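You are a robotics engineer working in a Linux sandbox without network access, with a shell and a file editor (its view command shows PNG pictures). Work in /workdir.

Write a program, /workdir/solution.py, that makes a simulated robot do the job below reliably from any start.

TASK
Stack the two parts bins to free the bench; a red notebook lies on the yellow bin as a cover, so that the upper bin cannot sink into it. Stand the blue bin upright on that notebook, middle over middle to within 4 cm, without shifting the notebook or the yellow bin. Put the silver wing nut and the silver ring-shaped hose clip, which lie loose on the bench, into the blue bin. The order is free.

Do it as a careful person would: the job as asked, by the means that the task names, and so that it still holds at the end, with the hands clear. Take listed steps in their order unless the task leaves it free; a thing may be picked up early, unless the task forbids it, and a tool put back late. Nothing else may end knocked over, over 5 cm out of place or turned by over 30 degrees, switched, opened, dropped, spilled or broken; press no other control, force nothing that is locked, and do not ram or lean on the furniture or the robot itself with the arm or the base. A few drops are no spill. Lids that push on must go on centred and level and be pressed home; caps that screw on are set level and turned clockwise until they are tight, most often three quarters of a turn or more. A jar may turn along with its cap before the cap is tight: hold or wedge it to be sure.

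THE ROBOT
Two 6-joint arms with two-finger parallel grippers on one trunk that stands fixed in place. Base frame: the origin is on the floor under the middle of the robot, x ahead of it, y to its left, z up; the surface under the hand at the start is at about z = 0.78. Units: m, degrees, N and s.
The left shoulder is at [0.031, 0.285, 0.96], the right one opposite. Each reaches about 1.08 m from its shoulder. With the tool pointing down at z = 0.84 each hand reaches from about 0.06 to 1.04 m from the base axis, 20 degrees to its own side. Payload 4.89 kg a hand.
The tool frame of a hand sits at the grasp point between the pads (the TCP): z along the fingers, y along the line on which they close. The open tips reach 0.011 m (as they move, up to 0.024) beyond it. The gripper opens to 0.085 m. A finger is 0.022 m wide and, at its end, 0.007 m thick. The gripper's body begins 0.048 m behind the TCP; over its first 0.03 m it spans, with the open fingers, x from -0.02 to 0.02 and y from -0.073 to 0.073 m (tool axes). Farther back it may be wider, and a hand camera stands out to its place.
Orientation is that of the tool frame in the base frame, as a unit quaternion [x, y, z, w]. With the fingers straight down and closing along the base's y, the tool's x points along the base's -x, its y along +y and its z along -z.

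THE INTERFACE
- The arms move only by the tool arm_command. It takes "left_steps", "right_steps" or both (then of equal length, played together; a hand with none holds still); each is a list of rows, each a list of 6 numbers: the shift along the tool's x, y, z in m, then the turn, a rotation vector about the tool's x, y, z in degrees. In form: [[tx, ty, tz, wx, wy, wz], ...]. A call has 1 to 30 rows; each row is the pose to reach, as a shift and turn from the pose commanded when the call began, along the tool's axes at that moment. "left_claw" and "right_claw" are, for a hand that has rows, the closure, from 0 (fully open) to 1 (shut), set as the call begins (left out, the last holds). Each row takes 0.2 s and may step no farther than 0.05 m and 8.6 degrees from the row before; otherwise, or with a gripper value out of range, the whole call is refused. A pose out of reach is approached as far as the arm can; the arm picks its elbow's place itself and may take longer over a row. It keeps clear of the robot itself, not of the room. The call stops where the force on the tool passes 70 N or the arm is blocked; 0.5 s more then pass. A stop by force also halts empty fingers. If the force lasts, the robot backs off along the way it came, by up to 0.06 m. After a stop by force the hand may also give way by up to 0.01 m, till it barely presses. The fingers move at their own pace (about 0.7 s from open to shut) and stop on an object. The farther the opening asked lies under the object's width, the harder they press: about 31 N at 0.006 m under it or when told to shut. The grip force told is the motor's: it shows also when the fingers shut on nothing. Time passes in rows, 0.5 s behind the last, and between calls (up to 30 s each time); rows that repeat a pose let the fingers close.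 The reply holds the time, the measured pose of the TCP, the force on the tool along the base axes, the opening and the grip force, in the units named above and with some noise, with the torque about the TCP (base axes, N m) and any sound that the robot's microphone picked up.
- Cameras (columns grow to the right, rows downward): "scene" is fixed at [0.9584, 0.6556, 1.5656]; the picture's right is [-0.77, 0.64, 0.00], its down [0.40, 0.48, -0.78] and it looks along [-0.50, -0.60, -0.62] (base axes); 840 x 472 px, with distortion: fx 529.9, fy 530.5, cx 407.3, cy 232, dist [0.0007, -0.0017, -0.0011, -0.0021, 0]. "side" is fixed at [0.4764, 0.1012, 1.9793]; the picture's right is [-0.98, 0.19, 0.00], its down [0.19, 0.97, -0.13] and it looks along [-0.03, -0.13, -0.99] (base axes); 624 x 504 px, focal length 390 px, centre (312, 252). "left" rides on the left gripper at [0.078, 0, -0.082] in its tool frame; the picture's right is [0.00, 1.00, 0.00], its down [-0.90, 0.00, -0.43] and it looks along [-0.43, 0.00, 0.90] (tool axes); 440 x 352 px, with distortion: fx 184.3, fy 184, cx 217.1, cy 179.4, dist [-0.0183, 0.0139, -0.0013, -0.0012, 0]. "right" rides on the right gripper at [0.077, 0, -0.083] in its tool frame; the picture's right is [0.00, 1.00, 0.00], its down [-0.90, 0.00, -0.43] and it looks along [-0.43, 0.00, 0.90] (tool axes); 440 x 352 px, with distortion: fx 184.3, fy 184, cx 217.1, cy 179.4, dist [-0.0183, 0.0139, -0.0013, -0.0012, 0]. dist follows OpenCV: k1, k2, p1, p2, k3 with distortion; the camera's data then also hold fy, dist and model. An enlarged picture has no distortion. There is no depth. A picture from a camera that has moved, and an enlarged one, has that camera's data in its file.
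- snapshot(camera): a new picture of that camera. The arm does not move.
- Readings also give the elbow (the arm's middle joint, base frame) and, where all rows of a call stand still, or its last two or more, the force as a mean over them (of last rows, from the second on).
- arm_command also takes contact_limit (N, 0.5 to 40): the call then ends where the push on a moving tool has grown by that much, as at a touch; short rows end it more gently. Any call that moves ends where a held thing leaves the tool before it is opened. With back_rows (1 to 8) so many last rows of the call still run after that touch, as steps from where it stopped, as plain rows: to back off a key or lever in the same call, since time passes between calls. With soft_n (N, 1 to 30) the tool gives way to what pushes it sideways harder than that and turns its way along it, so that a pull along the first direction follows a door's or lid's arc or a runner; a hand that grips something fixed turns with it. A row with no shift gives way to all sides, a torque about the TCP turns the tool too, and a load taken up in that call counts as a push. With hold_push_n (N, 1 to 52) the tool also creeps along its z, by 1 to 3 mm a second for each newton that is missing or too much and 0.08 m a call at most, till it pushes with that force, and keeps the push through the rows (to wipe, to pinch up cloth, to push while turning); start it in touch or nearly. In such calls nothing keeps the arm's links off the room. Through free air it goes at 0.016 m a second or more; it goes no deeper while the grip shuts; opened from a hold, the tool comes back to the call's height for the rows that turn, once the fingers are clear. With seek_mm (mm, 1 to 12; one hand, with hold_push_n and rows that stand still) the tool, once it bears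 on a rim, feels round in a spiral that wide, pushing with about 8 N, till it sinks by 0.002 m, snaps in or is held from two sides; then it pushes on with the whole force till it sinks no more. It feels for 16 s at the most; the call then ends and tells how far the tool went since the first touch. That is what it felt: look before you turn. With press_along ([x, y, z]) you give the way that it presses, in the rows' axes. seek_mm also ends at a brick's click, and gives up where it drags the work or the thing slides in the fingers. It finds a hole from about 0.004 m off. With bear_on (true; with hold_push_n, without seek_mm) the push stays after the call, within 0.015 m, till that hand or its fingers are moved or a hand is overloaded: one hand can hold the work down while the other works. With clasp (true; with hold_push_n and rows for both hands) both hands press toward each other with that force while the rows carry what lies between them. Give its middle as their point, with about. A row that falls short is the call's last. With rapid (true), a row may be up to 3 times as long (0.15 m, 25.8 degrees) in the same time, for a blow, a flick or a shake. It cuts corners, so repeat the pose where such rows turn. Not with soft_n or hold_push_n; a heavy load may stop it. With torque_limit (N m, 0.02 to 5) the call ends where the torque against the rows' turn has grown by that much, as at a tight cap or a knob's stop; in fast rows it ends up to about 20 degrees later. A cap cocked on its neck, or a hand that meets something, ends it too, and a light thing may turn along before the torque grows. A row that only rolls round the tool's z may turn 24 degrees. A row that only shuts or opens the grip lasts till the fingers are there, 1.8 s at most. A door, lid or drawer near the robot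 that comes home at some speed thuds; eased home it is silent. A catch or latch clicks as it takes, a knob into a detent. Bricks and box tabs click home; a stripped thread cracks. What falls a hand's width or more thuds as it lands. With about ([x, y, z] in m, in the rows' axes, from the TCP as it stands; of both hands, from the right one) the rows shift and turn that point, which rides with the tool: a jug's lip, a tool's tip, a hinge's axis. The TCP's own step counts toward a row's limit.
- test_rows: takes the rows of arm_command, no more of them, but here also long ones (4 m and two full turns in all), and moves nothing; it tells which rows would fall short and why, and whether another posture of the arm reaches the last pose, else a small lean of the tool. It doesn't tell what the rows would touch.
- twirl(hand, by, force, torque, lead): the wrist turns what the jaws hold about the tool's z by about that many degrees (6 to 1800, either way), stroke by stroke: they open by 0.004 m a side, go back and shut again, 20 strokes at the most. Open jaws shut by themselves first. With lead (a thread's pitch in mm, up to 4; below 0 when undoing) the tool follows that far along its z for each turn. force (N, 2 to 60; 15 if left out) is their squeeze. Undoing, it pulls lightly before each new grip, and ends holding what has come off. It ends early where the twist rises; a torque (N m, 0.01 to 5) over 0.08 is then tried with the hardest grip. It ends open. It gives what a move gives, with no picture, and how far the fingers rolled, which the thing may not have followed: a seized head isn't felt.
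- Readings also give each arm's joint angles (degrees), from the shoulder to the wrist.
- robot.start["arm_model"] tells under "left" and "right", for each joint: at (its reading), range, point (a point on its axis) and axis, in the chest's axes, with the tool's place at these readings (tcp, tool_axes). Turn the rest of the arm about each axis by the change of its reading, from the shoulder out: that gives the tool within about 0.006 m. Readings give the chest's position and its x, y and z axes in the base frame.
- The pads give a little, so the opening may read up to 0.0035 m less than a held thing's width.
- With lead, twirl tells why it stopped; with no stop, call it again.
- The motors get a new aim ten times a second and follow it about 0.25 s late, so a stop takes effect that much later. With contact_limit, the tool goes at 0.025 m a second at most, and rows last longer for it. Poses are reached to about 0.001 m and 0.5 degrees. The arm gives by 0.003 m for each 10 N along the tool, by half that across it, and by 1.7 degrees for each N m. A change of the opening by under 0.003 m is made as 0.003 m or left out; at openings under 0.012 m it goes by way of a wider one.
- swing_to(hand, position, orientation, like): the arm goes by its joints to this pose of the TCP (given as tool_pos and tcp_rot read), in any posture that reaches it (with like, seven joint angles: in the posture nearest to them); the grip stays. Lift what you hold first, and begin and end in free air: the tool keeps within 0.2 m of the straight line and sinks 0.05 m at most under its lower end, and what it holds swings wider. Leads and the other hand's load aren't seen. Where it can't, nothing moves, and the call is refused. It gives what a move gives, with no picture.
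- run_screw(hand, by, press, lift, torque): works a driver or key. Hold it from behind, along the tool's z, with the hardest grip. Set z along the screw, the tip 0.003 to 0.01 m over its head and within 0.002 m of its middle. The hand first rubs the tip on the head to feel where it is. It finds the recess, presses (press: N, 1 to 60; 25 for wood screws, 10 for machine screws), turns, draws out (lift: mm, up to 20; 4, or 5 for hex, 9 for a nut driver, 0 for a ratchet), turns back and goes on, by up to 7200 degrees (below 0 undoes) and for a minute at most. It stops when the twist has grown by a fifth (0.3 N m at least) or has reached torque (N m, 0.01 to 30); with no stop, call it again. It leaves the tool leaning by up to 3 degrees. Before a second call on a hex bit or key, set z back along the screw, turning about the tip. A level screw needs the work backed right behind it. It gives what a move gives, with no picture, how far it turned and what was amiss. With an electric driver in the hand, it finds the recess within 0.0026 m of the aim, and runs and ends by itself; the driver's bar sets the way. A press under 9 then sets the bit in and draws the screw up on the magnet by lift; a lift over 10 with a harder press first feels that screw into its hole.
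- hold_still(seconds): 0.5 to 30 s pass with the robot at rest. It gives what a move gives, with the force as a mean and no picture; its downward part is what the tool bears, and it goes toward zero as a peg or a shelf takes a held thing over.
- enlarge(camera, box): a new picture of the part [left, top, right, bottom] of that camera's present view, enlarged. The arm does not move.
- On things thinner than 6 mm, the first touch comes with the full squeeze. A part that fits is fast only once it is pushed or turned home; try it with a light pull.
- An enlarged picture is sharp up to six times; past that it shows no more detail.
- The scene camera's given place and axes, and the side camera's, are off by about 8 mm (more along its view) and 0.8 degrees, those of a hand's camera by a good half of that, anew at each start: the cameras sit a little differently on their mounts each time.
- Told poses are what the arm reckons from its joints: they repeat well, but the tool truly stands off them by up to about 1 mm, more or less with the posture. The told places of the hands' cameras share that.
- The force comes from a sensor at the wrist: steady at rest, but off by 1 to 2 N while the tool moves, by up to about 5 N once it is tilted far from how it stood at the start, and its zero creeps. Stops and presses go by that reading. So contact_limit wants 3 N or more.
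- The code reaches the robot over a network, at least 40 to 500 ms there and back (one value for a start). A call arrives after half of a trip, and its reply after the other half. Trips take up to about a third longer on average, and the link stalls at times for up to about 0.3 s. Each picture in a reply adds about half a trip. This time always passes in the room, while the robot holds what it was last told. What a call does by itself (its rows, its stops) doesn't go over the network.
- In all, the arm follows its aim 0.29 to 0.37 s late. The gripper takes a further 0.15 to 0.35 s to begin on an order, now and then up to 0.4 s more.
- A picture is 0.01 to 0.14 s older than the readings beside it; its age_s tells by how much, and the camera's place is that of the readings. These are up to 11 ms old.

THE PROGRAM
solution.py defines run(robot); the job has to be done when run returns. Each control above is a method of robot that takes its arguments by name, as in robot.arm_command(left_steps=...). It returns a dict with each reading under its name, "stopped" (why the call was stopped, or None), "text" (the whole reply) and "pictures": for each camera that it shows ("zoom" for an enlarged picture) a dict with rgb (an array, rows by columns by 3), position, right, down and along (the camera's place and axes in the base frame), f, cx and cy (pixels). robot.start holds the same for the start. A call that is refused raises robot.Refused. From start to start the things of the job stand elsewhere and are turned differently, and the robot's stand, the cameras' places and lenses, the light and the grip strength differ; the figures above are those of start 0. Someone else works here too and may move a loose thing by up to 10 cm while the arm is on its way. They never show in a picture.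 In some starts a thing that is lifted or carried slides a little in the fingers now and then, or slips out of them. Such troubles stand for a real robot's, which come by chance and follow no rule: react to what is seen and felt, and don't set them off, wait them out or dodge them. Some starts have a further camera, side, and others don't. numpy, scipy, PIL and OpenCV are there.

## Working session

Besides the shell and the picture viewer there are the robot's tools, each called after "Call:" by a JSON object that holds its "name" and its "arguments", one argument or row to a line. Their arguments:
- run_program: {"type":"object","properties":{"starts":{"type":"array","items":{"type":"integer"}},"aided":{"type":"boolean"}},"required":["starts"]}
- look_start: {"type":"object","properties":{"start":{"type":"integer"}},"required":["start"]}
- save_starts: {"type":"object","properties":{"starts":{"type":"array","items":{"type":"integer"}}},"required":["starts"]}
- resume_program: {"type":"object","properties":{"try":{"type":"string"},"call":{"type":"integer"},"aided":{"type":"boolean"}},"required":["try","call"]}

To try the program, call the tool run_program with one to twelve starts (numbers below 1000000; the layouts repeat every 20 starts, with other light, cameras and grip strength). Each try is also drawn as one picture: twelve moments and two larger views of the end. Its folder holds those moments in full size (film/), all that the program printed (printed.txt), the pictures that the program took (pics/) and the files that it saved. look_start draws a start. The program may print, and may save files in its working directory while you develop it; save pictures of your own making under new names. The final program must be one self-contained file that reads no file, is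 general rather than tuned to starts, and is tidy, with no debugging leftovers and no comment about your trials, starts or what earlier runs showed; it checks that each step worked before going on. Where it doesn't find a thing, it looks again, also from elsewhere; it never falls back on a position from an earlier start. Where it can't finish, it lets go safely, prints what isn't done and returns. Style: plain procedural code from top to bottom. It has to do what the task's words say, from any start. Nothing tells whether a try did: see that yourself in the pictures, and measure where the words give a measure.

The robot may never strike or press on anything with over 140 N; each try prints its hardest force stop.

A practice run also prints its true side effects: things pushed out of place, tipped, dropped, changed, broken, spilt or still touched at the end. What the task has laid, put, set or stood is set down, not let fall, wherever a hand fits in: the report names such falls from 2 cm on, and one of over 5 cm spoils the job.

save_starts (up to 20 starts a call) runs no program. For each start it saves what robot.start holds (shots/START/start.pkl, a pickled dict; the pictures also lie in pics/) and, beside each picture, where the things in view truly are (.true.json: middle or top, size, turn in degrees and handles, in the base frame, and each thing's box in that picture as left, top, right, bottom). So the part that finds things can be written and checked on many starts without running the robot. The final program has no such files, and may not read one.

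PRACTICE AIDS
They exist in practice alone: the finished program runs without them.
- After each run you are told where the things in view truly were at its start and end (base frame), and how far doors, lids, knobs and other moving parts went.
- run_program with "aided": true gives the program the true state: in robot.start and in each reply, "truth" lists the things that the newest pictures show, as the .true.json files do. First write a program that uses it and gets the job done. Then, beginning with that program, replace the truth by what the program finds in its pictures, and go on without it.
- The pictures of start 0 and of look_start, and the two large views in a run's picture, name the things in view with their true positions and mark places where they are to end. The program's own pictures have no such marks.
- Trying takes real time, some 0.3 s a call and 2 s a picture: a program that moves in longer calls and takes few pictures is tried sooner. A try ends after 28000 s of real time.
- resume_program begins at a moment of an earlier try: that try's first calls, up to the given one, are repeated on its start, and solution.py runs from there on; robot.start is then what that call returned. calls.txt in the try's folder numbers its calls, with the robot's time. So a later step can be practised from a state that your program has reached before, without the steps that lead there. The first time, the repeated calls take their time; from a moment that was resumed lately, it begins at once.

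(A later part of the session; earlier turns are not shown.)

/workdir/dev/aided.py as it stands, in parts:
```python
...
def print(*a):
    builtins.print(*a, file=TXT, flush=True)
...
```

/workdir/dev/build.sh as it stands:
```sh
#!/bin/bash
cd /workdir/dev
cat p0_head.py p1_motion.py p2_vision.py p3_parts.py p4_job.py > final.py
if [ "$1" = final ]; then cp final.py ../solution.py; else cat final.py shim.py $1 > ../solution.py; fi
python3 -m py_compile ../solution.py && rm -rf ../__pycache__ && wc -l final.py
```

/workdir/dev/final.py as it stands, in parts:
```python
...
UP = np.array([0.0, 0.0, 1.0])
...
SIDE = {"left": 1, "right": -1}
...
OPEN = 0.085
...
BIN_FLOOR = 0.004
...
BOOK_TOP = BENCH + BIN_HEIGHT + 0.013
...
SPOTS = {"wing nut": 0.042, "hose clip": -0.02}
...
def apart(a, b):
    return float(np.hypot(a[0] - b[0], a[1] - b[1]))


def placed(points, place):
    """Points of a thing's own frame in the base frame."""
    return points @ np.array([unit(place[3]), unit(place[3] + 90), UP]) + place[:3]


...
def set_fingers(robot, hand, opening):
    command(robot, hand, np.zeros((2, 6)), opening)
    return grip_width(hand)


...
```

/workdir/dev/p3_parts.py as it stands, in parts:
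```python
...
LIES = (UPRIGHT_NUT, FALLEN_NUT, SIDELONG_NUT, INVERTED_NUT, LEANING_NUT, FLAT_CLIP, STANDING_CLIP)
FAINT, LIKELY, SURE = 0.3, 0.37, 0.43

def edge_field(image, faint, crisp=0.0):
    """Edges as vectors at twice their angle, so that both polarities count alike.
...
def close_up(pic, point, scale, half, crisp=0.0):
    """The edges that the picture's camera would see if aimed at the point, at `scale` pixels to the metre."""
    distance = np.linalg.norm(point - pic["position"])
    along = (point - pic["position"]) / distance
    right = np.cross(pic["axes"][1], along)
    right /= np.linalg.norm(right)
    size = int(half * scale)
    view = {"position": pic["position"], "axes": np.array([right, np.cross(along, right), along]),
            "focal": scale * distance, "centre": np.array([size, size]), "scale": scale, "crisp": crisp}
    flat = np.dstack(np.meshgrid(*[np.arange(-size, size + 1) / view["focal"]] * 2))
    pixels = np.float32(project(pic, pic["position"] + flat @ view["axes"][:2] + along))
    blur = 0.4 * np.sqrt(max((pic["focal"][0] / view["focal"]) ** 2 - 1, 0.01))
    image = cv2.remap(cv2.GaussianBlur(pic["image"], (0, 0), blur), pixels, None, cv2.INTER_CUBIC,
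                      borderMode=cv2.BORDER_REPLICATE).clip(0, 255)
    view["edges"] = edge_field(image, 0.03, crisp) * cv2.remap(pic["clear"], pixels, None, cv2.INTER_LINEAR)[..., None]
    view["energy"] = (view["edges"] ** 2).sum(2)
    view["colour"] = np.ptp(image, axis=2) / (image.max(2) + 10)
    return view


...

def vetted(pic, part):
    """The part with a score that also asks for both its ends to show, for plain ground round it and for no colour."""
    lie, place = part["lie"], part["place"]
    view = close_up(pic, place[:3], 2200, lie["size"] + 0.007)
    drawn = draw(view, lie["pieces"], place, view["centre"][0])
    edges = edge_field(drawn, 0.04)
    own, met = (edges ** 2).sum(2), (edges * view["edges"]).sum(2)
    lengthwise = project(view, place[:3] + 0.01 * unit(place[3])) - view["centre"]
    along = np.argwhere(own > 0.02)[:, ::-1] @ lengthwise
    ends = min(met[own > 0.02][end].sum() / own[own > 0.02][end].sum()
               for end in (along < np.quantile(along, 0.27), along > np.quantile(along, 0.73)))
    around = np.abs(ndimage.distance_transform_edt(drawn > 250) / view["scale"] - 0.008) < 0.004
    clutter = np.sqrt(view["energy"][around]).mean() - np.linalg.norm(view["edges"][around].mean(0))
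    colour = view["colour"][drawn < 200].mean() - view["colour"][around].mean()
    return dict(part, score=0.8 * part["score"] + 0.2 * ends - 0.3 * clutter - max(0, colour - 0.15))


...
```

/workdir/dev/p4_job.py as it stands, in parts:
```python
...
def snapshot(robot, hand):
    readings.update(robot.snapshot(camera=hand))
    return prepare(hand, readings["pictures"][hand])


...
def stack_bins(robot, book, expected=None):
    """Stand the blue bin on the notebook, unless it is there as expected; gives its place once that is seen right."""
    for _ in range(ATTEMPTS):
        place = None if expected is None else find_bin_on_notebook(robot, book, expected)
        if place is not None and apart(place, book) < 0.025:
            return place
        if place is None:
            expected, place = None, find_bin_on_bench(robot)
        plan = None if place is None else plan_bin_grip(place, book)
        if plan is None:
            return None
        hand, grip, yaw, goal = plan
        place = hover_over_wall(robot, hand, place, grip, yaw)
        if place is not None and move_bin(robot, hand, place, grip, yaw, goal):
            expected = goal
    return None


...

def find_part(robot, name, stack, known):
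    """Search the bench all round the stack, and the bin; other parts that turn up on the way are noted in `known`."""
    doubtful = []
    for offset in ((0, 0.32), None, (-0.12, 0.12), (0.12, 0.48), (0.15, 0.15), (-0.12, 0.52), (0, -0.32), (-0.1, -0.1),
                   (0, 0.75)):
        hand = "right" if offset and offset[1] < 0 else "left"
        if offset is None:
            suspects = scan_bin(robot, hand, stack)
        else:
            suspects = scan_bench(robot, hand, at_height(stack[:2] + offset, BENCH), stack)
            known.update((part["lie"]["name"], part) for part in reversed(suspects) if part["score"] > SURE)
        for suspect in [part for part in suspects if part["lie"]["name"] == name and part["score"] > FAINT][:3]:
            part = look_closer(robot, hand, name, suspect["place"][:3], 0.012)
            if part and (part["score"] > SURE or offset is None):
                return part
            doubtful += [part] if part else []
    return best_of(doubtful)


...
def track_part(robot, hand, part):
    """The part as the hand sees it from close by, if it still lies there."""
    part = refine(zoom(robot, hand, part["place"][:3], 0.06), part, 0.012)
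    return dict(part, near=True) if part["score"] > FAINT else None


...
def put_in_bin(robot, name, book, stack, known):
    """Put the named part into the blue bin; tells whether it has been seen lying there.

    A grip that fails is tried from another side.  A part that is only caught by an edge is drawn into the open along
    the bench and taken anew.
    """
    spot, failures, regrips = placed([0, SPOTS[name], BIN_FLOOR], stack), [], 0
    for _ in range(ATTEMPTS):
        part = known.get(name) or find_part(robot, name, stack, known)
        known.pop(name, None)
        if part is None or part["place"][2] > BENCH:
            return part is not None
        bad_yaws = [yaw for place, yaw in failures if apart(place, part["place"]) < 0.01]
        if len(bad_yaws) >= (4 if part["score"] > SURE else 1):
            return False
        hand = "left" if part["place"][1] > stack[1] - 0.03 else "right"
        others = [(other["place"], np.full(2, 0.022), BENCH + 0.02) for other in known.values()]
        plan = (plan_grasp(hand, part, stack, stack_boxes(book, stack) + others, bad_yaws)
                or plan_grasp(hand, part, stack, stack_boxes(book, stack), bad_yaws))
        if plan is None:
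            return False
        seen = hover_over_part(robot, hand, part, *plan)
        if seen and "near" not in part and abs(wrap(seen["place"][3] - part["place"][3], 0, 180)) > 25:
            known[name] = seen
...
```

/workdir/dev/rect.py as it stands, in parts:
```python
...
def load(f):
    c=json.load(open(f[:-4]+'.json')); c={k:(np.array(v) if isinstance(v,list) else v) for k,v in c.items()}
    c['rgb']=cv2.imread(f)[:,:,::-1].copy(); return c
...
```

View /workdir/dev/m.png

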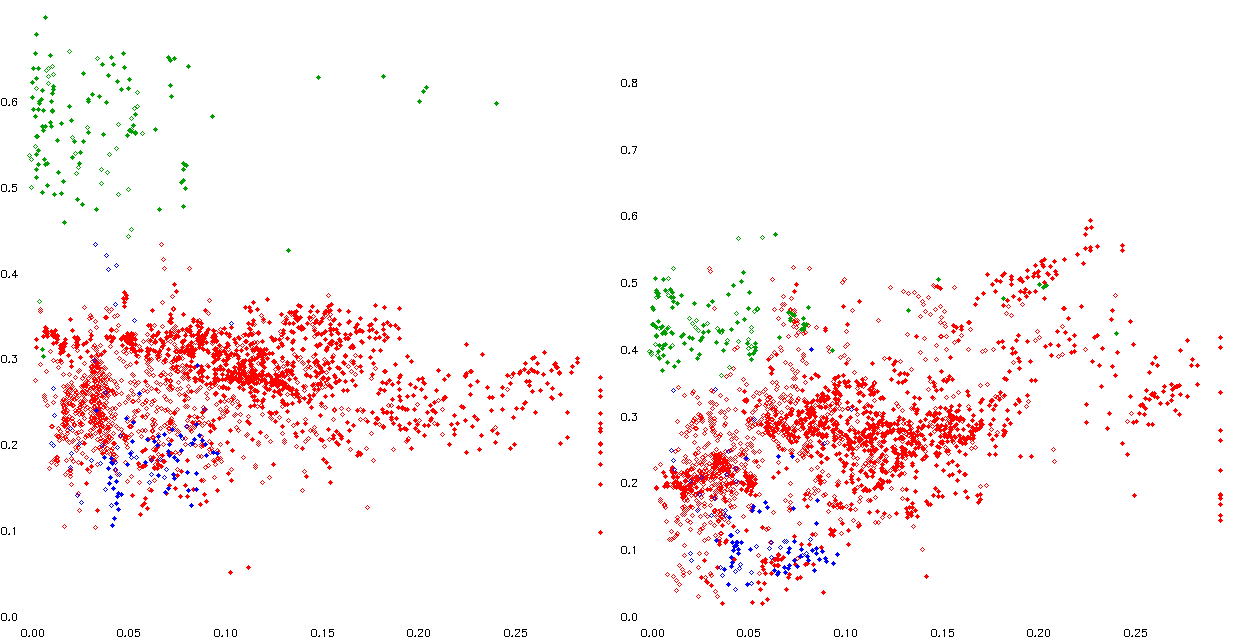

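```bash
cd /workdir/dev && python3 - <<'E'
def rep(f,*pairs):
    s=open(f).read()
    for a,b in pairs:
        assert s.count(a)==1,(f,a)
        s=s.replace(a,b)
    open(f,'w').write(s)
rep('p3_parts.py',
('''    view["edges"] = edge_field(image, 0.03, crisp) * cv2.remap(pic["clear"], pixels, None, cv2.INTER_LINEAR)[..., None]
''','''    view["clear"] = cv2.remap(pic["clear"], pixels, None, cv2.INTER_LINEAR)
    view["edges"] = edge_field(image, 0.03, crisp) * view["clear"][..., None]
'''),
('''def vetted(pic, part):
    """The part with a score that also asks for both its ends to show, for plain ground round it and for no colour."""
''','''def standing_out(pic, point):
    """How clearly something small and shiny lies alone at the point, in whatever pose; 0 if nothing does."""
    view = close_up(pic, point + 0.005 * UP, 1500, 0.044, 0.8)
    radius = np.hypot(*(np.indices(view["clear"].shape) - view["centre"][0])) / view["scale"]
    edges = np.sqrt(view["energy"])
    around = (edges + 0.3 * (1 - view["clear"]))[(radius > 0.031) & (radius < 0.044)]
    return max(0, edges[radius < 0.012].mean() - 2.5 * around.mean() - 0.25)


def vetted(pic, part):
    """The part with a score that also asks for both its ends to show, for plain ground round it and for no colour."""
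'''),
('''    return dict(part, score=0.8 * part["score"] + 0.2 * ends - 0.3 * clutter - max(0, colour - 0.15))
''','''    alone = standing_out(pic, place[:3]) if place[2] < BOOK_TOP else 0
    return dict(part, score=0.8 * part["score"] + 0.2 * ends + 1.5 * alone - 0.3 * clutter - max(0, colour - 0.15))
'''))
rep('p4_job.py',
('''def find_part(robot, name, stack, known):
    """Search the bench all round the stack, and the bin; other parts that turn up on the way are noted in `known`."""
''','''def find_part(robot, name, stack, known, dismissed):
    """Search the bench all round the stack, and the bin, but for the dismissed places.

    Other parts that turn up on the way are noted in `known`.
    """
'''),
('''        for suspect in [part for part in suspects if part["lie"]["name"] == name and part["score"] > FAINT][:3]:
''','''        suspects = [part for part in suspects if part["lie"]["name"] == name and part["score"] > FAINT
                    and all(apart(part["place"], place) > 0.02 for place in dismissed)]
        for suspect in suspects[:3]:
'''),
('''    spot, failures, regrips = placed([0, SPOTS[name], BIN_FLOOR], stack), [], 0
''','''    spot, failures, dismissed, regrips = placed([0, SPOTS[name], BIN_FLOOR], stack), [], [], 0
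'''),
('find_part(robot, name, stack, known)\n        known.pop','find_part(robot, name, stack, known, dismissed)\n        known.pop'),
('''        if len(bad_yaws) >= (4 if part["score"] > SURE else 1):
            return False
''',''),
('''        if plan is None:
            return False
        seen =''','''        if plan is None or len(bad_yaws) >= (4 if part["score"] > SURE else 1):
            dismissed.append(part["place"])
            continue
        seen ='''))
E
./build.sh; cat > t44.py <<'E'
import pickle,numpy as np,cv2
exec(open('final.py').read())
S=pickle.load(open('/tmp/scan.pkl','rb')); C=pickle.load(open('/tmp/C.pkl','rb'))
for c in C:
    s=S[c['i']]; pic=dict(s['pic'],image=np.float32(s['pic']['image']),clear=np.float32(s['pic']['clear']))
    c['al']=standing_out(pic,c['place'][:3]) if c['tag']=='scan_bench' else 0; c['new']=c['score']+1.5*c['al']
N=[c for c in C if c['lie']<5 and c['tag']=='scan_bench']
T=[c for c in N if c['true']=='wing nut']
print('true bonus median',np.median([c['al'] for c in T])*1.5,'share',np.mean([c['al']>0.05 for c in T]))
for c in sorted(T,key=lambda c:c['new'])[:6]: print('T',c['run'],c['t'],c['lie'],c['tilt'],'%.2f -> %.2f'%(c['score'],c['new']))
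for c in T:
    if c['tilt']==50: print('odd','%.2f -> %.2f'%(c['score'],c['new']))
for c in sorted([c for c in C if (c['true'] is None or (c['true']=='wing nut')!=(c['lie']<5)) and c['al']>0],key=lambda c:-c['new'])[:10]: print('F',c['run'],c['t'],c['lie'],c['true'],'%.2f -> %.2f'%(c['score'],c['new']),c['place'].round(2)[:2])
B=[c for c in C if c['tag']=='scan_bin' and c['true'] is None]
print('bin false',[(round(c['score'],2),c['lie']) for c in sorted(B,key=lambda c:-c['score'])[:6]])
E
python3 t44.py
```

```text
1083 final.py
true bonus median 0.12350258231163025 share 0.5874125874125874
T 022_start65 235.2 4 50 0.37 -> 0.37
T 010_start6 303.5 2 90 0.43 -> 0.43
T 019_start22 64.7 0 0 0.45 -> 0.45
T 019_start22 64.7 0 0 0.46 -> 0.46
T 022_start65 214.2 3 50 0.32 -> 0.46
T 019_start23 62.7 0 0 0.48 -> 0.48
odd 0.31 -> 0.48
odd 0.32 -> 0.46
odd 0.37 -> 0.37
F 019_start20 184.3 4 None 0.38 -> 0.39 [0.45 0.73]
bin false [(0.35, 0), (0.34, 4), (0.34, 4), (0.33, 3), (0.33, 4), (0.32, 4)]
```

```bash
cd /workdir/dev && grep -E " (18[2-5]|11[3-5])\.[0-9] s" ../runs/022_start65/calls.txt; cat > x_resume.py <<'E'

def do_job(robot, undone):
    for hand in SIDE:
        set_fingers(robot, hand, OPEN); snapshot(robot, hand)
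    book = np.array([0.6818, -0.0009, 0.918, 89.8749]); stack = np.array([0.6787, -0.0037, 0.918, 90.2085])
    if put_in_bin(robot, "wing nut", book, stack, {}): del undone["wing nut"]
E
./build.sh x_resume.py
```

```text
51 113.9 s arm_command
52 115.1 s arm_command
76 182.2 s arm_command
77 183.3 s arm_command
78 185.6 s arm_command
1083 final.py
```

Call:
{"name": "resume_program", "arguments": {
  "try": "022_start65",
  "call": 78,
  "aided": true
}}

```text
start 65: the program ran to its end; ended at 266 s after 34 calls; force stops 0; side effects: none; picture: runs/024_start65/film.png
truly, at the start (base frame, m): bin of washers middle [0.717, -0.317, 0.842], turned 100.0 degrees; notebook middle [0.68, 0.0, 0.911], turned -90.0 degrees; wing nut middle [0.561, 0.152, 0.79], turned -33.0 degrees; hose clip middle [0.641, 0.279, 0.786], turned 80.0 degrees; bolt middle [0.601, 0.039, 0.793], turned -90.0 degrees; bolt middle [0.623, 0.039, 0.793], turned -90.0 degrees; bin of fixture bolts middle [0.68, 0.0, 0.842], turned -90.0 degrees; bolt middle [0.601, -0.021, 0.793], turned -90.0 degrees; bolt middle [0.709, 0.039, 0.793], turned -90.0 degrees; bolt middle [0.623, -0.021, 0.793], turned 90.0 degrees
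truly, at the end (base frame, m): bin of washers middle [0.676, -0.002, 0.98], turned 90.0 degrees; notebook middle [0.68, 0.0, 0.911], turned -90.0 degrees; wing nut middle [0.626, -0.024, 0.927], turned -58.0 degrees; hose clip middle [0.641, 0.279, 0.786], turned 80.0 degrees
truly, parts that move: clamp lever turns from 0 (shut) to 75 (open) degrees: 0 at the start, 0 to 0 on the way, 0 at the end
Not done: the blue bin has not been seen standing on the middle of the notebook.
Not done: the hose clip has not been seen lying in the blue bin.
```

```bash
cd /workdir && cut -c1-190 runs/024_start65/log.txt | grep -v -E "look =|scan_bench left|> find_part|> hover|> pick_part|hover_over_part =|find_part ="
```

```text
 187.7  set_fingers = 0.0851
 189.2  set_fingers = 0.0851
 189.2  > put_in_bin wing nut [ 0.6818 -0.0009  0.918  89.8749] [ 0.6787 -0.0037  0.918  90.2085]
 194.4    scan_bench = (<hose5 0.60 [ 0.639  0.279  0.78  90.   ] err 1.8> <wing4 0.47 [  0.649   0.193   0.78  253.   ] err 4.8> <wing1 0.31 [  0.823   0.263   0.78  137.   ] err 192.5> <wi
 194.4     fits (<wing2 0.26 [ 0.646  0.197  0.78  43.   ] err 6.9> <wing4 0.52 [  0.649   0.192   0.78  253.   ] err 4.9>)
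 194.4    look_closer = <wing4 0.52 [  0.649   0.192   0.78  253.   ] err 4.9>
 194.4   plan_grasp = ((-107 0) 0.034 0)
 223.7    follow <wing4 0.38 [  0.648   0.19    0.78  245.   ] err 3.1>
 227.9    follow <wing4 0.36 [  0.647   0.192   0.78  251.   ] err 2.9>
 233.3    set_fingers = 0.0123
 233.3   pick_part = True
 233.3   > carry_part left [ 0.6787 -0.0037  0.918  90.2085] [ 0.6367 -0.0039  0.922 ]
 242.8   carry_part = True
 242.8   > lower_part left [ 0.6787 -0.0037  0.918  90.2085] [ 0.6367 -0.0039  0.922 ]
 242.8    TRUTH wing nut [0.632, -0.003, 1.076] 0.0 46
 242.8     outline score 0.95 err [-9.1 -1.5]
 242.8    follow_bin = [ 0.6669 -0.0035  0.918  90.4335]
 248.1    MOVE SHORT left [ 0.6367 -0.0038  0.934 ] [ 0.6369 -0.0037  0.9465] stopped in row 3 (left hand): the force on the tool changed by as much as was asked; the c w 0.0123 g 26.6 F [-0
 249.2    set_fingers = 0.0123
 249.2   lower_part = True
 250.8   set_fingers = 0.0217
 260.9    TRUTH wing nut [0.626, -0.024, 0.927] -58.0 114
 260.9    fits (<wing1 0.54 [  0.63   -0.022   0.922 302.   ] err 4.5> <wing2 0.45 [  0.63   -0.022   0.922 302.   ] err 4.7> <wing3 0.21 [  0.628  -0.023   0.922 160.   ] err 2.6> <wing4 0.
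 260.9   look_closer = <wing1 0.54 [  0.63   -0.022   0.922 302.   ] err 4.5>
 260.9  put_in_bin = True
 265.8  END {'left': array([ 0.1, -3.5, -2.3, -0. ,  0.4,  2.3]), 'right': array([-1.7,  4.1, -1.5,  0.6,  0.3,  0.7])} cpu 19.13201021
```

```bash
cd /workdir && grep -h " follow <" runs/0[12]*/log.txt | sed -E 's/.*<([a-z]+)[0-9] ([0-9.-]+) .*err ([0-9.]+)>.*/\1 \2 \3/' | awk '$2<0.45' | sort -k2 -n | awk '{printf "%s:%s(%s) ", substr($1,1,1),$2,$3}'; echo; grep -h " follow <" runs/0[12]*/log.txt | wc -l
```

```text
h:0.01(64.5) w:0.04(72.1) w:0.05(54.6) w:0.07(103.7) h:0.08(56.0) w:0.08(103.4) h:0.09(40.8) w:0.11(84.2) w:0.14(67.2) w:0.17(59.4) w:0.18(48.3) w:0.28(7.5) w:0.31(6.0) w:0.34(7.1) w:0.35(7.5) w:0.36(2.9) w:0.38(3.1) w:0.39(405.9) w:0.42(406.6) w:0.42(5.9) w:0.43(4.9) w:0.43(5.3) 
390
```

```bash
cd /workdir/dev && python3 - <<'E'
def rep(f,*pairs):
    s=open(f).read()
    for a,b in pairs:
        assert s.count(a)==1,(f,a)
        s=s.replace(a,b)
    open(f,'w').write(s)
rep('p3_parts.py',('FAINT, LIKELY, SURE = 0.3, 0.37, 0.43','\n# Scores of a fit: enough to follow a part, to look closer, to try it if nothing better turns up, and to take it.\nTRACE, FAINT, LIKELY, SURE = 0.24, 0.3, 0.37, 0.43'))
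rep('p4_job.py',('return dict(part, near=True) if part["score"] > FAINT else None','return dict(part, near=True) if part["score"] > TRACE else None'))
E
./build.sh; awk 'length>120{print FILENAME":"FNR": "length": "$0}' final.py
```

```text
1085 final.py
```

Call:
{"name": "run_program", "arguments": {
  "starts": [51,52,53,54,55,56,58,59,60,63,64,66],
  "aided": true
}}

```text
start 51: the program ran to its end; ended at 227 s after 94 calls; force stops 0; side effects: none; picture: runs/025_start51/film.png
truly, at the start (base frame, m): bin of washers middle [0.601, -0.416, 0.842], turned -173.0 degrees; notebook middle [0.58, -0.05, 0.911], turned -90.0 degrees; wing nut middle [0.593, 0.372, 0.79], turned -107.0 degrees; hose clip middle [0.475, 0.481, 0.786], turned -58.0 degrees
truly, at the end (base frame, m): bin of washers middle [0.581, -0.052, 0.98], turned -90.0 degrees; notebook middle [0.58, -0.05, 0.911], turned -90.0 degrees; wing nut middle [0.621, -0.052, 0.931], turned -15.0 degrees; hose clip middle [0.558, -0.053, 0.929], turned -99.0 degrees; washer middle [0.517, -0.108, 0.923], turned 35.0 degrees; bottle cap middle [0.85, 0.43, 1.0], turned -60.0 degrees; washer middle [0.482, -0.1, 0.923], turned 16.0 degrees
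truly, parts that move: clamp lever turns from 0 (shut) to 75 (open) degrees: 0 at the start, 0 to 0 on the way, 0 at the end; front hold-down finger turns from 0 (shut) to 80 (open) degrees: 0 at the start, 0 to 0 on the way, 0 at the end; black star knob turns from 0 (shut) to 270 (open) degrees: 0 at the start, 0 to 0 on the way, 0 at the end; front probe tip slides from 0 (shut) to 4 (open) mm: 3.2 at the start, 3.2 to 3.2 on the way, 3.2 at the end
Done: the blue bin stands on the notebook, with the wing nut and the hose clip in it.

start 52: the program ran to its end; ended at 220 s after 99 calls; force stops 0; side effects: none; picture: runs/025_start52/film.png
truly, at the start (base frame, m): bin of washers middle [0.646, -0.213, 0.842], turned -76.0 degrees; notebook middle [0.58, 0.0, 0.911], turned -90.0 degrees; wing nut middle [0.518, 0.154, 0.79], turned -158.0 degrees; hose clip middle [0.627, 0.197, 0.786], turned -133.0 degrees; bin of fixture bolts middle [0.58, 0.0, 0.842], turned -90.0 degrees; bolt middle [0.501, 0.039, 0.793], turned -90.0 degrees; bolt middle [0.479, 0.039, 0.793], turned 90.0 degrees; washer middle [0.537, -0.183, 0.785], turned -89.0 degrees; bolt middle [0.501, -0.021, 0.793], turned -90.0 degrees; washer middle [0.543, -0.207, 0.785], turned 114.0 degrees; washer middle [0.561, -0.19, 0.785], turned -126.0 degrees; bolt middle [0.479, -0.021, 0.793], turned 90.0 degrees
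truly, at the end (base frame, m): bin of washers middle [0.589, -0.002, 0.98], turned -90.0 degrees; notebook middle [0.58, 0.0, 0.911], turned -90.0 degrees; wing nut middle [0.622, -0.002, 0.931], turned 1.0 degrees; hose clip middle [0.566, -0.001, 0.929], turned -99.0 degrees; bottle cap middle [0.85, 0.485, 1.0], turned -60.0 degrees; clamp lever middle [0.824, -0.445, 0.954], turned to 0.0 degrees (shut 0.0, open 75.0)
truly, parts that move: clamp lever turns from 0 (shut) to 75 (open) degrees: 0 at the start, 0 to 0 on the way, 0 at the end; front hold-down finger turns from 0 (shut) to 80 (open) degrees: 0 at the start, 0 to 0 on the way, 0 at the end; front probe tip slides from 0 (shut) to 4 (open) mm: 3.2 at the start, 3.2 to 3.2 on the way, 3.2 at the end; black star knob turns from 0 (shut) to 270 (open) degrees: 0 at the start, 0 to 0 on the way, 0 at the end; brass thumb screw turns from 0 (shut) to 360 (open) degrees: 0 at the start, 0 to 0 on the way, 0 at the end
Done: the blue bin stands on the notebook, with the wing nut and the hose clip in it.

start 53: the program ran to its end; ended at 222 s after 84 calls; force stops 0; side effects: none; picture: runs/025_start53/film.png
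truly, at the start (base frame, m): bin of washers middle [0.565, -0.42, 0.842], turned 115.0 degrees; notebook middle [0.63, 0.0, 0.911], turned -90.0 degrees; wing nut middle [0.707, 0.222, 0.79], turned -98.0 degrees; hose clip middle [0.505, 0.404, 0.786], turned 91.0 degrees; washer middle [0.6, -0.343, 0.785], turned -120.0 degrees; washer middle [0.62, -0.356, 0.785], turned 84.0 degrees; washer middle [0.634, -0.335, 0.785], turned -140.0 degrees; washer middle [0.63, -0.379, 0.785], turned -96.0 degrees; washer middle [0.619, -0.4, 0.785], turned 51.0 degrees; clamp lever middle [0.874, -0.445, 0.954], turned to 0.0 degrees (shut 0.0, open 75.0); washer middle [0.645, -0.359, 0.785], turned -14.0 degrees; washer middle [0.655, -0.381, 0.785], turned 177.0 degrees; washer middle [0.643, -0.402, 0.785], turned -89.0 degrees; washer middle [0.629, -0.422, 0.785], turned 168.0 degrees; washer middle [0.653, -0.428, 0.785], turned 64.0 degrees; washer middle [0.667, -0.408, 0.785], turned -55.0 degrees
truly, at the end (base frame, m): bin of washers middle [0.632, 0.002, 0.98], turned 90.0 degrees; notebook middle [0.63, 0.0, 0.911], turned -90.0 degrees; wing nut middle [0.592, 0.001, 0.931], turned 1.0 degrees; hose clip middle [0.649, 0.002, 0.928], turned -98.0 degrees
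truly, parts that move: clamp lever turns from 0 (shut) to 75 (open) degrees: 0 at the start, 0 to 0 on the way, 0 at the end; black star knob turns from 0 (shut) to 270 (open) degrees: 0 at the start, 0 to 0 on the way, 0 at the end; front hold-down finger turns from 0 (shut) to 80 (open) degrees: 0 at the start, 0 to 0 on the way, 0 at the end; brass thumb screw turns from 0 (shut) to 360 (open) degrees: 0 at the start, 0 to 0 on the way, 0 at the end
Done: the blue bin stands on the notebook, with the wing nut and the hose clip in it.

start 54: the program ran to its end; ended at 245 s after 98 calls; force stops 0; side effects: none; picture: runs/025_start54/film.png
truly, at the start (base frame, m): bin of washers middle [0.665, -0.286, 0.842], turned 83.0 degrees; notebook middle [0.63, -0.05, 0.911], turned -90.0 degrees; wing nut middle [0.667, 0.127, 0.79], turned 21.0 degrees; hose clip middle [0.5, 0.25, 0.786], turned -155.0 degrees; clamp lever middle [0.874, -0.495, 0.954], turned to 0.0 degrees (shut 0.0, open 75.0); washer middle [0.719, -0.321, 0.785], turned 136.0 degrees; washer middle [0.721, -0.297, 0.785], turned 20.0 degrees; washer middle [0.736, -0.338, 0.785], turned 33.0 degrees; black star knob middle [0.919, -0.476, 0.96], turned to 0.0 degrees (shut 0.0, open 270.0); washer middle [0.741, -0.312, 0.785], turned -120.0 degrees; washer middle [0.743, -0.285, 0.785], turned -127.0 degrees; washer middle [0.756, -0.353, 0.785], turned 70.0 degrees; brass thumb screw middle [0.886, -0.502, 0.921], turned to 0.0 degrees (shut 0.0, open 360.0); washer middle [0.759, -0.329, 0.785], turned -87.0 degrees; washer middle [0.746, -0.26, 0.785], turned 53.0 degrees; washer middle [0.762, -0.299, 0.785], turned 146.0 degrees
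truly, at the end (base frame, m): bin of washers middle [0.632, -0.051, 0.98], turned 90.0 degrees; notebook middle [0.63, -0.05, 0.911], turned -90.0 degrees; wing nut middle [0.593, -0.053, 0.931], turned 180.0 degrees; hose clip middle [0.66, -0.054, 0.93], turned 80.0 degrees
truly, parts that move: clamp lever turns from 0 (shut) to 75 (open) degrees: 0 at the start, 0 to 0 on the way, 0 at the end; black star knob turns from 0 (shut) to 270 (open) degrees: 0 at the start, 0 to 0 on the way, 0 at the end; brass thumb screw turns from 0 (shut) to 360 (open) degrees: 0 at the start, 0 to 0 on the way, 0 at the end; front probe tip slides from 0 (shut) to 4 (open) mm: 3.2 at the start, 3.2 to 3.2 on the way, 3.2 at the end; front hold-down finger turns from 0 (shut) to 80 (open) degrees: 0 at the start, 0 to 0 on the way, 0 at the end
Done: the blue bin stands on the notebook, with the wing nut and the hose clip in it.

start 55: the program ran to its end; ended at 209 s after 81 calls; force stops 0; side effects: none; picture: runs/025_start55/film.png
truly, at the start (base frame, m): bin of washers middle [0.601, -0.349, 0.842], turned -48.0 degrees; notebook middle [0.58, 0.0, 0.911], turned -90.0 degrees; wing nut middle [0.574, 0.166, 0.79], turned 34.0 degrees; hose clip middle [0.467, 0.456, 0.786], turned 149.0 degrees; washer middle [0.515, -0.368, 0.785], turned -98.0 degrees; washer middle [0.491, -0.374, 0.785], turned -61.0 degrees; washer middle [0.539, -0.366, 0.785], turned 5.0 degrees; washer middle [0.507, -0.392, 0.785], turned 142.0 degrees; washer middle [0.532, -0.39, 0.785], turned 109.0 degrees; washer middle [0.556, -0.384, 0.785], turned -111.0 degrees; washer middle [0.527, -0.414, 0.785], turned 15.0 degrees; washer middle [0.551, -0.408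, 0.785], turned 101.0 degrees; bin of fixture bolts middle [0.58, 0.0, 0.842], turned -90.0 degrees; washer middle [0.543, -0.432, 0.785], turned -177.0 degrees; washer middle [0.568, -0.427, 0.785], turned -78.0 degrees; bolt middle [0.501, 0.039, 0.793], turned -90.0 degrees
truly, at the end (base frame, m): bin of washers middle [0.579, 0.0, 0.98], turned -90.0 degrees; notebook middle [0.58, 0.0, 0.911], turned -90.0 degrees; wing nut middle [0.619, -0.001, 0.931], turned 178.0 degrees; hose clip middle [0.564, 0.0, 0.928], turned 95.0 degrees; clamp lever middle [0.824, -0.445, 0.954], turned to 0.0 degrees (shut 0.0, open 75.0)
truly, parts that move: clamp lever turns from 0 (shut) to 75 (open) degrees: 0 at the start, 0 to 0 on the way, 0 at the end; front hold-down finger turns from 0 (shut) to 80 (open) degrees: 0 at the start, 0 to 0 on the way, 0 at the end; front probe tip slides from 0 (shut) to 4 (open) mm: 3.2 at the start, 3.2 to 3.2 on the way, 3.2 at the end; black star knob turns from 0 (shut) to 270 (open) degrees: 0 at the start, 0 to 0 on the way, 0 at the end; brass thumb screw turns from 0 (shut) to 360 (open) degrees: 0 at the start, 0 to 0 on the way, 0 at the end
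Done: the blue bin stands on the notebook, with the wing nut and the hose clip in it.

start 56: the program ran to its end; ended at 203 s after 84 calls; force stops 0; side effects: none; picture: runs/025_start56/film.png
truly, at the start (base frame, m): bin of washers middle [0.608, -0.333, 0.842], turned 24.0 degrees; notebook middle [0.58, 0.0, 0.911], turned -90.0 degrees; wing nut middle [0.507, 0.185, 0.79], turned 70.0 degrees; hose clip middle [0.588, 0.41, 0.786], turned -111.0 degrees
truly, at the end (base frame, m): bin of washers middle [0.579, -0.002, 0.98], turned 90.0 degrees; notebook middle [0.58, 0.0, 0.911], turned -90.0 degrees; wing nut middle [0.54, -0.002, 0.931], turned 1.0 degrees; hose clip middle [0.607, 0.0, 0.93], turned 100.0 degrees; bottle cap middle [0.85, 0.439, 1.0], turned -60.0 degrees; clamp lever middle [0.824, -0.445, 0.954], turned to 0.0 degrees (shut 0.0, open 75.0)
truly, parts that move: clamp lever turns from 0 (shut) to 75 (open) degrees: 0 at the start, 0 to 0 on the way, 0 at the end; front hold-down finger turns from 0 (shut) to 80 (open) degrees: 0 at the start, 0 to 0 on the way, 0 at the end; front probe tip slides from 0 (shut) to 4 (open) mm: 3.2 at the start, 3.2 to 3.2 on the way, 3.2 at the end; black star knob turns from 0 (shut) to 270 (open) degrees: 0 at the start, 0 to 0 on the way, 0 at the end
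Done: the blue bin stands on the notebook, with the wing nut and the hose clip in it.

start 58: the program ran to its end; ended at 297 s after 119 calls; force stops 0; side effects: none; picture: runs/025_start58/film.png
truly, at the start (base frame, m): bin of washers middle [0.519, -0.255, 0.842], turned 67.0 degrees; notebook middle [0.58, 0.0, 0.911], turned -90.0 degrees; wing nut middle [0.576, 0.209, 0.79], turned 83.0 degrees; hose clip middle [0.488, 0.302, 0.786], turned 106.0 degrees; bottle cap middle [0.85, 0.376, 1.0], turned -60.0 degrees; bin of fixture bolts middle [0.58, 0.0, 0.842], turned -90.0 degrees; bolt middle [0.501, 0.039, 0.793], turned -90.0 degrees
truly, at the end (base frame, m): bin of washers middle [0.578, -0.001, 0.98], turned 90.0 degrees; notebook middle [0.58, 0.0, 0.911], turned -90.0 degrees; wing nut middle [0.539, -0.002, 0.931], turned -179.0 degrees; hose clip middle [0.605, -0.002, 0.929], turned 79.0 degrees; clamp lever middle [0.824, -0.445, 0.954], turned to 0.0 degrees (shut 0.0, open 75.0)
truly, parts that move: clamp lever turns from 0 (shut) to 75 (open) degrees: 0 at the start, 0 to 0 on the way, 0 at the end; front hold-down finger turns from 0 (shut) to 80 (open) degrees: 0 at the start, 0 to 0 on the way, 0 at the end; front probe tip slides from 0 (shut) to 4 (open) mm: 3.2 at the start, 3.2 to 3.2 on the way, 3.2 at the end; black star knob turns from 0 (shut) to 270 (open) degrees: 0 at the start, 0 to 0 on the way, 0 at the end
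Done: the blue bin stands on the notebook, with the wing nut and the hose clip in it.

start 59: the program ran to its end; ended at 215 s after 83 calls; force stops 0; side effects: none; picture: runs/025_start59/film.png
truly, at the start (base frame, m): bin of washers middle [0.556, -0.385, 0.842], turned 130.0 degrees; notebook middle [0.58, 0.0, 0.911], turned -90.0 degrees; wing nut middle [0.506, 0.293, 0.79], turned -44.0 degrees; hose clip middle [0.521, 0.156, 0.786], turned 68.0 degrees; bin of fixture bolts middle [0.58, 0.0, 0.842], turned -90.0 degrees; bolt middle [0.501, 0.039, 0.793], turned -90.0 degrees; bolt middle [0.48, 0.039, 0.793], turned 90.0 degrees; bottle cap middle [0.85, 0.362, 1.0], turned -60.0 degrees; bolt middle [0.501, -0.021, 0.793], turned -90.0 degrees; washer middle [0.616, -0.304, 0.785], turned 1.0 degrees; washer middle [0.608, -0.327, 0.785], turned -81.0 degrees; bolt middle [0.479, -0.021, 0.793], turned 90.0 degrees; washer middle [0.603, -0.351, 0.785], turned 67.0 degrees; washer middle [0.632, -0.323, 0.785], turned -167.0 degrees; washer middle [0.627, -0.347, 0.785], turned -73.0 degrees; washer middle [0.618, -0.37, 0.785], turned -177.0 degrees
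truly, at the end (base frame, m): bin of washers middle [0.583, 0.001, 0.98], turned 89.0 degrees; notebook middle [0.58, 0.0, 0.911], turned -90.0 degrees; wing nut middle [0.539, 0.001, 0.931], turned 179.0 degrees; hose clip middle [0.598, -0.001, 0.928], turned -68.0 degrees; clamp lever middle [0.824, -0.445, 0.954], turned to 0.0 degrees (shut 0.0, open 75.0)
truly, parts that move: clamp lever turns from 0 (shut) to 75 (open) degrees: 0 at the start, 0 to 0 on the way, 0 at the end; front hold-down finger turns from 0 (shut) to 80 (open) degrees: 0 at the start, 0 to 0 on the way, 0 at the end; front probe tip slides from 0 (shut) to 4 (open) mm: 3.2 at the start, 3.2 to 3.2 on the way, 3.2 at the end; black star knob turns from 0 (shut) to 270 (open) degrees: 0 at the start, 0 to 0 on the way, 0 at the end; brass thumb screw turns from 0 (shut) to 360 (open) degrees: 0 at the start, 0 to 0 on the way, 0 at the end
Done: the blue bin stands on the notebook, with the wing nut and the hose clip in it.

start 60: the program ran to its end; ended at 216 s after 94 calls; force stops 0; side effects: none; picture: runs/025_start60/film.png
truly, at the start (base frame, m): bin of washers middle [0.615, -0.291, 0.842], turned -125.0 degrees; notebook middle [0.63, 0.05, 0.911], turned -90.0 degrees; wing nut middle [0.493, 0.428, 0.79], turned -142.0 degrees; hose clip middle [0.555, 0.26, 0.786], turned -25.0 degrees; bin of fixture bolts middle [0.63, 0.05, 0.842], turned -90.0 degrees; bolt middle [0.551, 0.089, 0.793], turned -90.0 degrees; bolt middle [0.53, 0.089, 0.793], turned 90.0 degrees; bolt middle [0.702, 0.089, 0.793], turned -90.0 degrees; bolt middle [0.551, 0.029, 0.793], turned -90.0 degrees; bolt middle [0.53, 0.029, 0.793], turned 90.0 degrees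; bolt middle [0.702, 0.029, 0.793], turned -90.0 degrees
truly, at the end (base frame, m): bin of washers middle [0.633, 0.049, 0.98], turned -90.0 degrees; notebook middle [0.63, 0.05, 0.911], turned -90.0 degrees; wing nut middle [0.675, 0.048, 0.931], turned 179.0 degrees; hose clip middle [0.608, 0.048, 0.929], turned -89.0 degrees
truly, parts that move: clamp lever turns from 0 (shut) to 75 (open) degrees: 0 at the start, 0 to 0 on the way, 0 at the end; black star knob turns from 0 (shut) to 270 (open) degrees: 0 at the start, 0 to 0 on the way, 0 at the end; front hold-down finger turns from 0 (shut) to 80 (open) degrees: 0 at the start, 0 to 0 on the way, 0 at the end; front probe tip slides from 0 (shut) to 4 (open) mm: 3.2 at the start, 3.2 to 3.2 on the way, 3.2 at the end
Done: the blue bin stands on the notebook, with the wing nut and the hose clip in it.

start 63: the program ran to its end; ended at 251 s after 100 calls; force stops 0; side effects: none; picture: runs/025_start63/film.png
truly, at the start (base frame, m): bin of washers middle [0.658, -0.415, 0.842], turned -42.0 degrees; notebook middle [0.63, 0.0, 0.911], turned -90.0 degrees; wing nut middle [0.557, 0.114, 0.79], turned 36.0 degrees; hose clip middle [0.658, 0.361, 0.786], turned 57.0 degrees; bolt middle [0.529, -0.021, 0.793], turned 90.0 degrees; bolt middle [0.551, -0.021, 0.793], turned -90.0 degrees; bin of fixture bolts middle [0.63, 0.0, 0.842], turned -90.0 degrees; washer middle [0.574, -0.443, 0.785], turned -92.0 degrees; washer middle [0.551, -0.451, 0.785], turned -55.0 degrees; washer middle [0.598, -0.439, 0.785], turned 11.0 degrees; bolt middle [0.659, -0.021, 0.793], turned 90.0 degrees; washer middle [0.569, -0.468, 0.785], turned 148.0 degrees; washer middle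 [0.593, -0.463, 0.785], turned 115.0 degrees; bolt middle [0.53, 0.039, 0.793], turned 90.0 degrees; washer middle [0.616, -0.455, 0.785], turned -105.0 degrees
truly, at the end (base frame, m): bin of washers middle [0.636, 0.002, 0.98], turned -89.0 degrees; notebook middle [0.63, 0.0, 0.911], turned -90.0 degrees; wing nut middle [0.68, 0.002, 0.931], turned -179.0 degrees; hose clip middle [0.623, 0.001, 0.928], turned 73.0 degrees
truly, parts that move: clamp lever turns from 0 (shut) to 75 (open) degrees: 0 at the start, 0 to 0 on the way, 0 at the end; front hold-down finger turns from 0 (shut) to 80 (open) degrees: 0 at the start, 0 to 0 on the way, 0 at the end; black star knob turns from 0 (shut) to 270 (open) degrees: 0 at the start, 0 to 0 on the way, 0 at the end; brass thumb screw turns from 0 (shut) to 360 (open) degrees: 0 at the start, 0 to 0 on the way, 0 at the end; front probe tip slides from 0 (shut) to 4 (open) mm: 3.2 at the start, 3.2 to 3.2 on the way, 3.2 at the end
Done: the blue bin stands on the notebook, with the wing nut and the hose clip in it.

start 64: the program ran to its end; ended at 228 s after 98 calls; force stops 0; side effects: none; picture: runs/025_start64/film.png
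truly, at the start (base frame, m): bin of washers middle [0.697, -0.234, 0.842], turned -116.0 degrees; notebook middle [0.63, 0.05, 0.911], turned -90.0 degrees; wing nut middle [0.661, 0.451, 0.79], turned 137.0 degrees; hose clip middle [0.566, 0.363, 0.786], turned 23.0 degrees; washer middle [0.599, -0.212, 0.785], turned 115.0 degrees; washer middle [0.587, -0.235, 0.785], turned -10.0 degrees; washer middle [0.609, -0.19, 0.785], turned -53.0 degrees; washer middle [0.622, -0.163, 0.785], turned 74.0 degrees; washer middle [0.612, -0.232, 0.785], turned -146.0 degrees; washer middle [0.623, -0.21, 0.785], turned 34.0 degrees; washer middle [0.633, -0.185, 0.785], turned 41.0 degrees; washer middle [0.632, -0.141, 0.785], turned -129.0 degrees; washer middle [0.615, -0.257, 0.785], turned 10.0 degrees; washer middle [0.647, -0.161, 0.785], turned -166.0 degrees; washer middle [0.647, -0.205, 0.785], turned -179.0 degrees; washer middle [0.658, -0.183, 0.785], turned -63.0 degrees
truly, at the end (base frame, m): bin of washers middle [0.634, 0.048, 0.98], turned -90.0 degrees; notebook middle [0.63, 0.05, 0.911], turned -90.0 degrees; wing nut middle [0.675, 0.047, 0.931], turned 179.0 degrees; hose clip middle [0.619, 0.047, 0.928], turned 78.0 degrees; bottle cap middle [0.82, 0.46, 1.0], turned -60.0 degrees
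truly, parts that move: clamp lever turns from 0 (shut) to 75 (open) degrees: 0 at the start, 0 to 0 on the way, 0 at the end; front hold-down finger turns from 0 (shut) to 80 (open) degrees: 0 at the start, 0 to 0 on the way, 0 at the end; black star knob turns from 0 (shut) to 270 (open) degrees: 0 at the start, 0 to 0 on the way, 0 at the end; front probe tip slides from 0 (shut) to 4 (open) mm: 3.2 at the start, 3.2 to 3.2 on the way, 3.2 at the end; left probe tip slides from 0 (shut) to 4 (open) mm: 3 at the start, 3 to 3 on the way, 3 at the end
Done: the blue bin stands on the notebook, with the wing nut and the hose clip in it.

start 66: the program ran to its end; ended at 184 s after 81 calls; force stops 0; side effects: none; picture: runs/025_start66/film.png
truly, at the start (base frame, m): bin of washers middle [0.649, -0.537, 0.842], turned -98.0 degrees; notebook middle [0.68, -0.05, 0.911], turned -90.0 degrees; wing nut middle [0.539, 0.094, 0.79], turned -100.0 degrees; hose clip middle [0.682, 0.342, 0.786], turned -139.0 degrees; washer middle [0.559, -0.469, 0.785], turned -111.0 degrees; washer middle [0.579, -0.484, 0.785], turned -148.0 degrees; washer middle [0.556, -0.493, 0.785], turned 92.0 degrees; washer middle [0.596, -0.501, 0.785], turned -45.0 degrees; washer middle [0.573, -0.51, 0.785], turned 59.0 degrees; washer middle [0.593, -0.525, 0.785], turned -161.0 degrees; washer middle [0.552, -0.522, 0.785], turned -35.0 degrees; washer middle [0.571, -0.537, 0.785], turned 52.0 degrees; washer middle [0.549, -0.546, 0.785], turned 133.0 degrees; washer middle [0.568, -0.562, 0.785], turned -128.0 degrees; washer middle [0.545, -0.572, 0.785], turned 8.0 degrees; washer middle [0.579, -0.584, 0.785], turned 28.0 degrees
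truly, at the end (base frame, m): bin of washers middle [0.678, -0.051, 0.98], turned -90.0 degrees; notebook middle [0.68, -0.05, 0.911], turned -90.0 degrees; wing nut middle [0.716, -0.052, 0.931], turned -1.0 degrees; hose clip middle [0.654, -0.051, 0.929], turned -100.0 degrees
truly, parts that move: clamp lever turns from 0 (shut) to 75 (open) degrees: 0 at the start, 0 to 0 on the way, 0 at the end; front hold-down finger turns from 0 (shut) to 80 (open) degrees: 0 at the start, 0 to 0 on the way, 0 at the end; black star knob turns from 0 (shut) to 270 (open) degrees: 0 at the start, 0 to 0 on the way, 0 at the end; front probe tip slides from 0 (shut) to 4 (open) mm: 3.2 at the start, 3.2 to 3.2 on the way, 3.2 at the end; brass thumb screw turns from 0 (shut) to 360 (open) degrees: 0 at the start, 0 to 0 on the way, 0 at the end
Done: the blue bin stands on the notebook, with the wing nut and the hose clip in it.
```

```bash
cd /workdir && for d in runs/025*; do echo "$(basename $d): picks $(grep -c '> pick_part' $d/log.txt) $(grep -E '= False|hover_over_part = None|hover_over_wall = None|find_part = None' $d/log.txt | awk '{printf "%s@%d ", $2, $1}') bin-contact $(grep -E 'MOVE SHORT right' $d/log.txt | sed -E 's/.*\] \[ ?[0-9.]+ +[-0-9.]+ +([0-9.]+) *\] stop.*/\1/' | tr '\n' ' ') cpu $(grep END $d/log.txt | sed 's/.*cpu //' | cut -d. -f1)"; done; echo; grep -h "follow <hose" runs/02[25]*/log.txt | sed -E 's/.*err ([0-9.]+)>.*/\1/' | sort -n | tail -8 | tr '\n' ' '
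```

```text
025_start51: picks 3 pick_part@108  bin-contact 1.0042  cpu 44
025_start52: picks 3 pick_part@105  bin-contact 1.0043  cpu 39
025_start53: picks 2  bin-contact 1.0041  cpu 26
025_start54: picks 3 pick_part@107  bin-contact 1.003  cpu 48
025_start55: picks 2  bin-contact 1.0089  cpu 24
025_start56: picks 2  bin-contact 1.0091  cpu 27
025_start58: picks 4 pick_part@160 carry_part@205  bin-contact 1.0033  cpu 58
025_start59: picks 2  bin-contact 1.0083  cpu 23
025_start60: picks 3 pick_part@103  bin-contact 1.0051  cpu 32
025_start63: picks 3 carry_part@128  bin-contact 1.0123  cpu 34
025_start64: picks 3 pick_part@157  bin-contact 1.003  cpu 48
025_start66: picks 2  bin-contact 1.0037  cpu 27

3.4 4.0 6.5 7.0 8.0 8.5 64.5 79.2 
```

```bash
cd /workdir && dev/build.sh final && cmp dev/final.py solution.py && grep -n -i -E "truth|open\(|pickle|debug|trial|start [0-9]|import " solution.py; grep -n "#" solution.py | grep -v -- "-----"; sed -n '/^def find_part/,/^def grasp_point/p;/^def put_in_bin/,$p' solution.py; md5sum solution.py
```

```text
1085 final.py
7:import cv2
8:import numpy as np
9:from scipy import ndimage
10:from scipy.optimize import least_squares
11:from scipy.spatial.transform import Rotation
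510:# The ways a part can lie.  "pieces", "yaws", "size" and "crisp" serve to find it.  For a grip whose closing line is
511:# GRIP_ANGLES off the part's x, "costs" tell how poor it is and "openings" how wide the fingers come down; a sound grip
512:# closes to within "widths", with the finger tips at the height "tips".
531:# Scores of a fit: enough to follow a part, to look closer, to try it if nothing better turns up, and to take it.
def find_part(robot, name, stack, known, dismissed):
    """Search the bench all round the stack, and the bin, but for the dismissed places.

    Other parts that turn up on the way are noted in `known`.
    """
    doubtful = []
    for offset in ((0, 0.32), None, (-0.12, 0.12), (0.12, 0.48), (0.15, 0.15), (-0.12, 0.52), (0, -0.32), (-0.1, -0.1),
                   (0, 0.75)):
        hand = "right" if offset and offset[1] < 0 else "left"
        if offset is None:
            suspects = scan_bin(robot, hand, stack)
        else:
            suspects = scan_bench(robot, hand, at_height(stack[:2] + offset, BENCH), stack)
            known.update((part["lie"]["name"], part) for part in reversed(suspects) if part["score"] > SURE)
        suspects = [part for part in suspects if part["lie"]["name"] == name and part["score"] > FAINT
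                    and all(apart(part["place"], place) > 0.02 for place in dismissed)]
        for suspect in suspects[:3]:
            part = look_closer(robot, hand, name, suspect["place"][:3], 0.012)
            if part and (part["score"] > SURE or offset is None):
                return part
            doubtful += [part] if part else []
    return best_of(doubtful)


def grasp_point(part, angles, short):
def put_in_bin(robot, name, book, stack, known):
    """Put the named part into the blue bin; tells whether it has been seen lying there.

    A grip that fails is tried from another side.  A part that is only caught by an edge is drawn into the open along
    the bench and taken anew.
    """
    spot, failures, dismissed, regrips = placed([0, SPOTS[name], BIN_FLOOR], stack), [], [], 0
    for _ in range(ATTEMPTS):
        part = known.get(name) or find_part(robot, name, stack, known, dismissed)
        known.pop(name, None)
        if part is None or part["place"][2] > BENCH:
            return part is not None
        bad_yaws = [yaw for place, yaw in failures if apart(place, part["place"]) < 0.01]
        hand = "left" if part["place"][1] > stack[1] - 0.03 else "right"
        others = [(other["place"], np.full(2, 0.022), BENCH + 0.02) for other in known.values()]
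        plan = (plan_grasp(hand, part, stack, stack_boxes(book, stack) + others, bad_yaws)
                or plan_grasp(hand, part, stack, stack_boxes(book, stack), bad_yaws))
        if plan is None or len(bad_yaws) >= (4 if part["score"] > SURE else 1):
            dismissed.append(part["place"])
            continue
        seen = hover_over_part(robot, hand, part, *plan)
        if seen and "near" not in part and abs(wrap(seen["place"][3] - part["place"][3], 0, 180)) > 25:
            known[name] = seen
            continue
        if not (seen and pick_part(robot, hand, seen, *plan)):
            failures.append((part["place"], plan[0][0]))
            continue
        least, most = part["lie"]["widths"]
        if regrips < 3 and (plan[2] > 0 or not least < grip_width(hand) < most):
            regrips += 1
            back_off(robot, hand, 0.002)
            draw_aside(robot, hand, stack, 0.18)
            let_go(robot, hand, 0.02)
        elif carry_part(robot, hand, stack, spot) and lower_part(robot, hand, stack, spot):
            let_go(robot, hand, 0.009)
            look(robot, hand, spot, 1.14)
            if look_closer(robot, hand, name, spot, 0.03):
                return True
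        elif holds_something(robot, hand):
            if tool_pose(hand)[0][2] > BOOK_TOP:
                rise(robot, hand)
            draw_aside(robot, hand, stack, 0.2)
            put_down(robot, hand, 0.02)
    return False


# ---------------------------------------------------------------- the job

def do_job(robot, undone):
    for hand in SIDE:
        prepare(hand, robot.start["pictures"][hand])
    book = find_notebook(robot)
    stack = None if book is None else stack_bins(robot, book)
    if stack is None:
        return
    known = {}
    for name in SPOTS:
        if put_in_bin(robot, name, book, stack, known):
            del undone[name]
    if stack_bins(robot, book, stack) is not None:
        del undone["blue bin"]


def run(robot):
    readings.update(robot.start)
    mounts.clear()
    undone = {"blue bin": "standing on the middle of the notebook", **{name: "lying in the blue bin" for name in SPOTS}}
    try:
        do_job(robot, undone)
    except robot.Refused as refusal:
        print("The robot refused a call:", refusal)
        for hand in SIDE:
            if readings[hand + "_finger_force"] > 10 and grip_width(hand) > 0.0015:
                put_down(robot, hand, 0.02)
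    for hand in SIDE:
        park(robot, hand)
    for thing, state in undone.items():
        print(f"Not done: the {thing} has not been seen {state}.")
    if not undone:
        print("Done: the blue bin stands on the notebook, with the wing nut and the hose clip in it.")
d1d6ade810d4da2e19d441179bb64f75  solution.py
```

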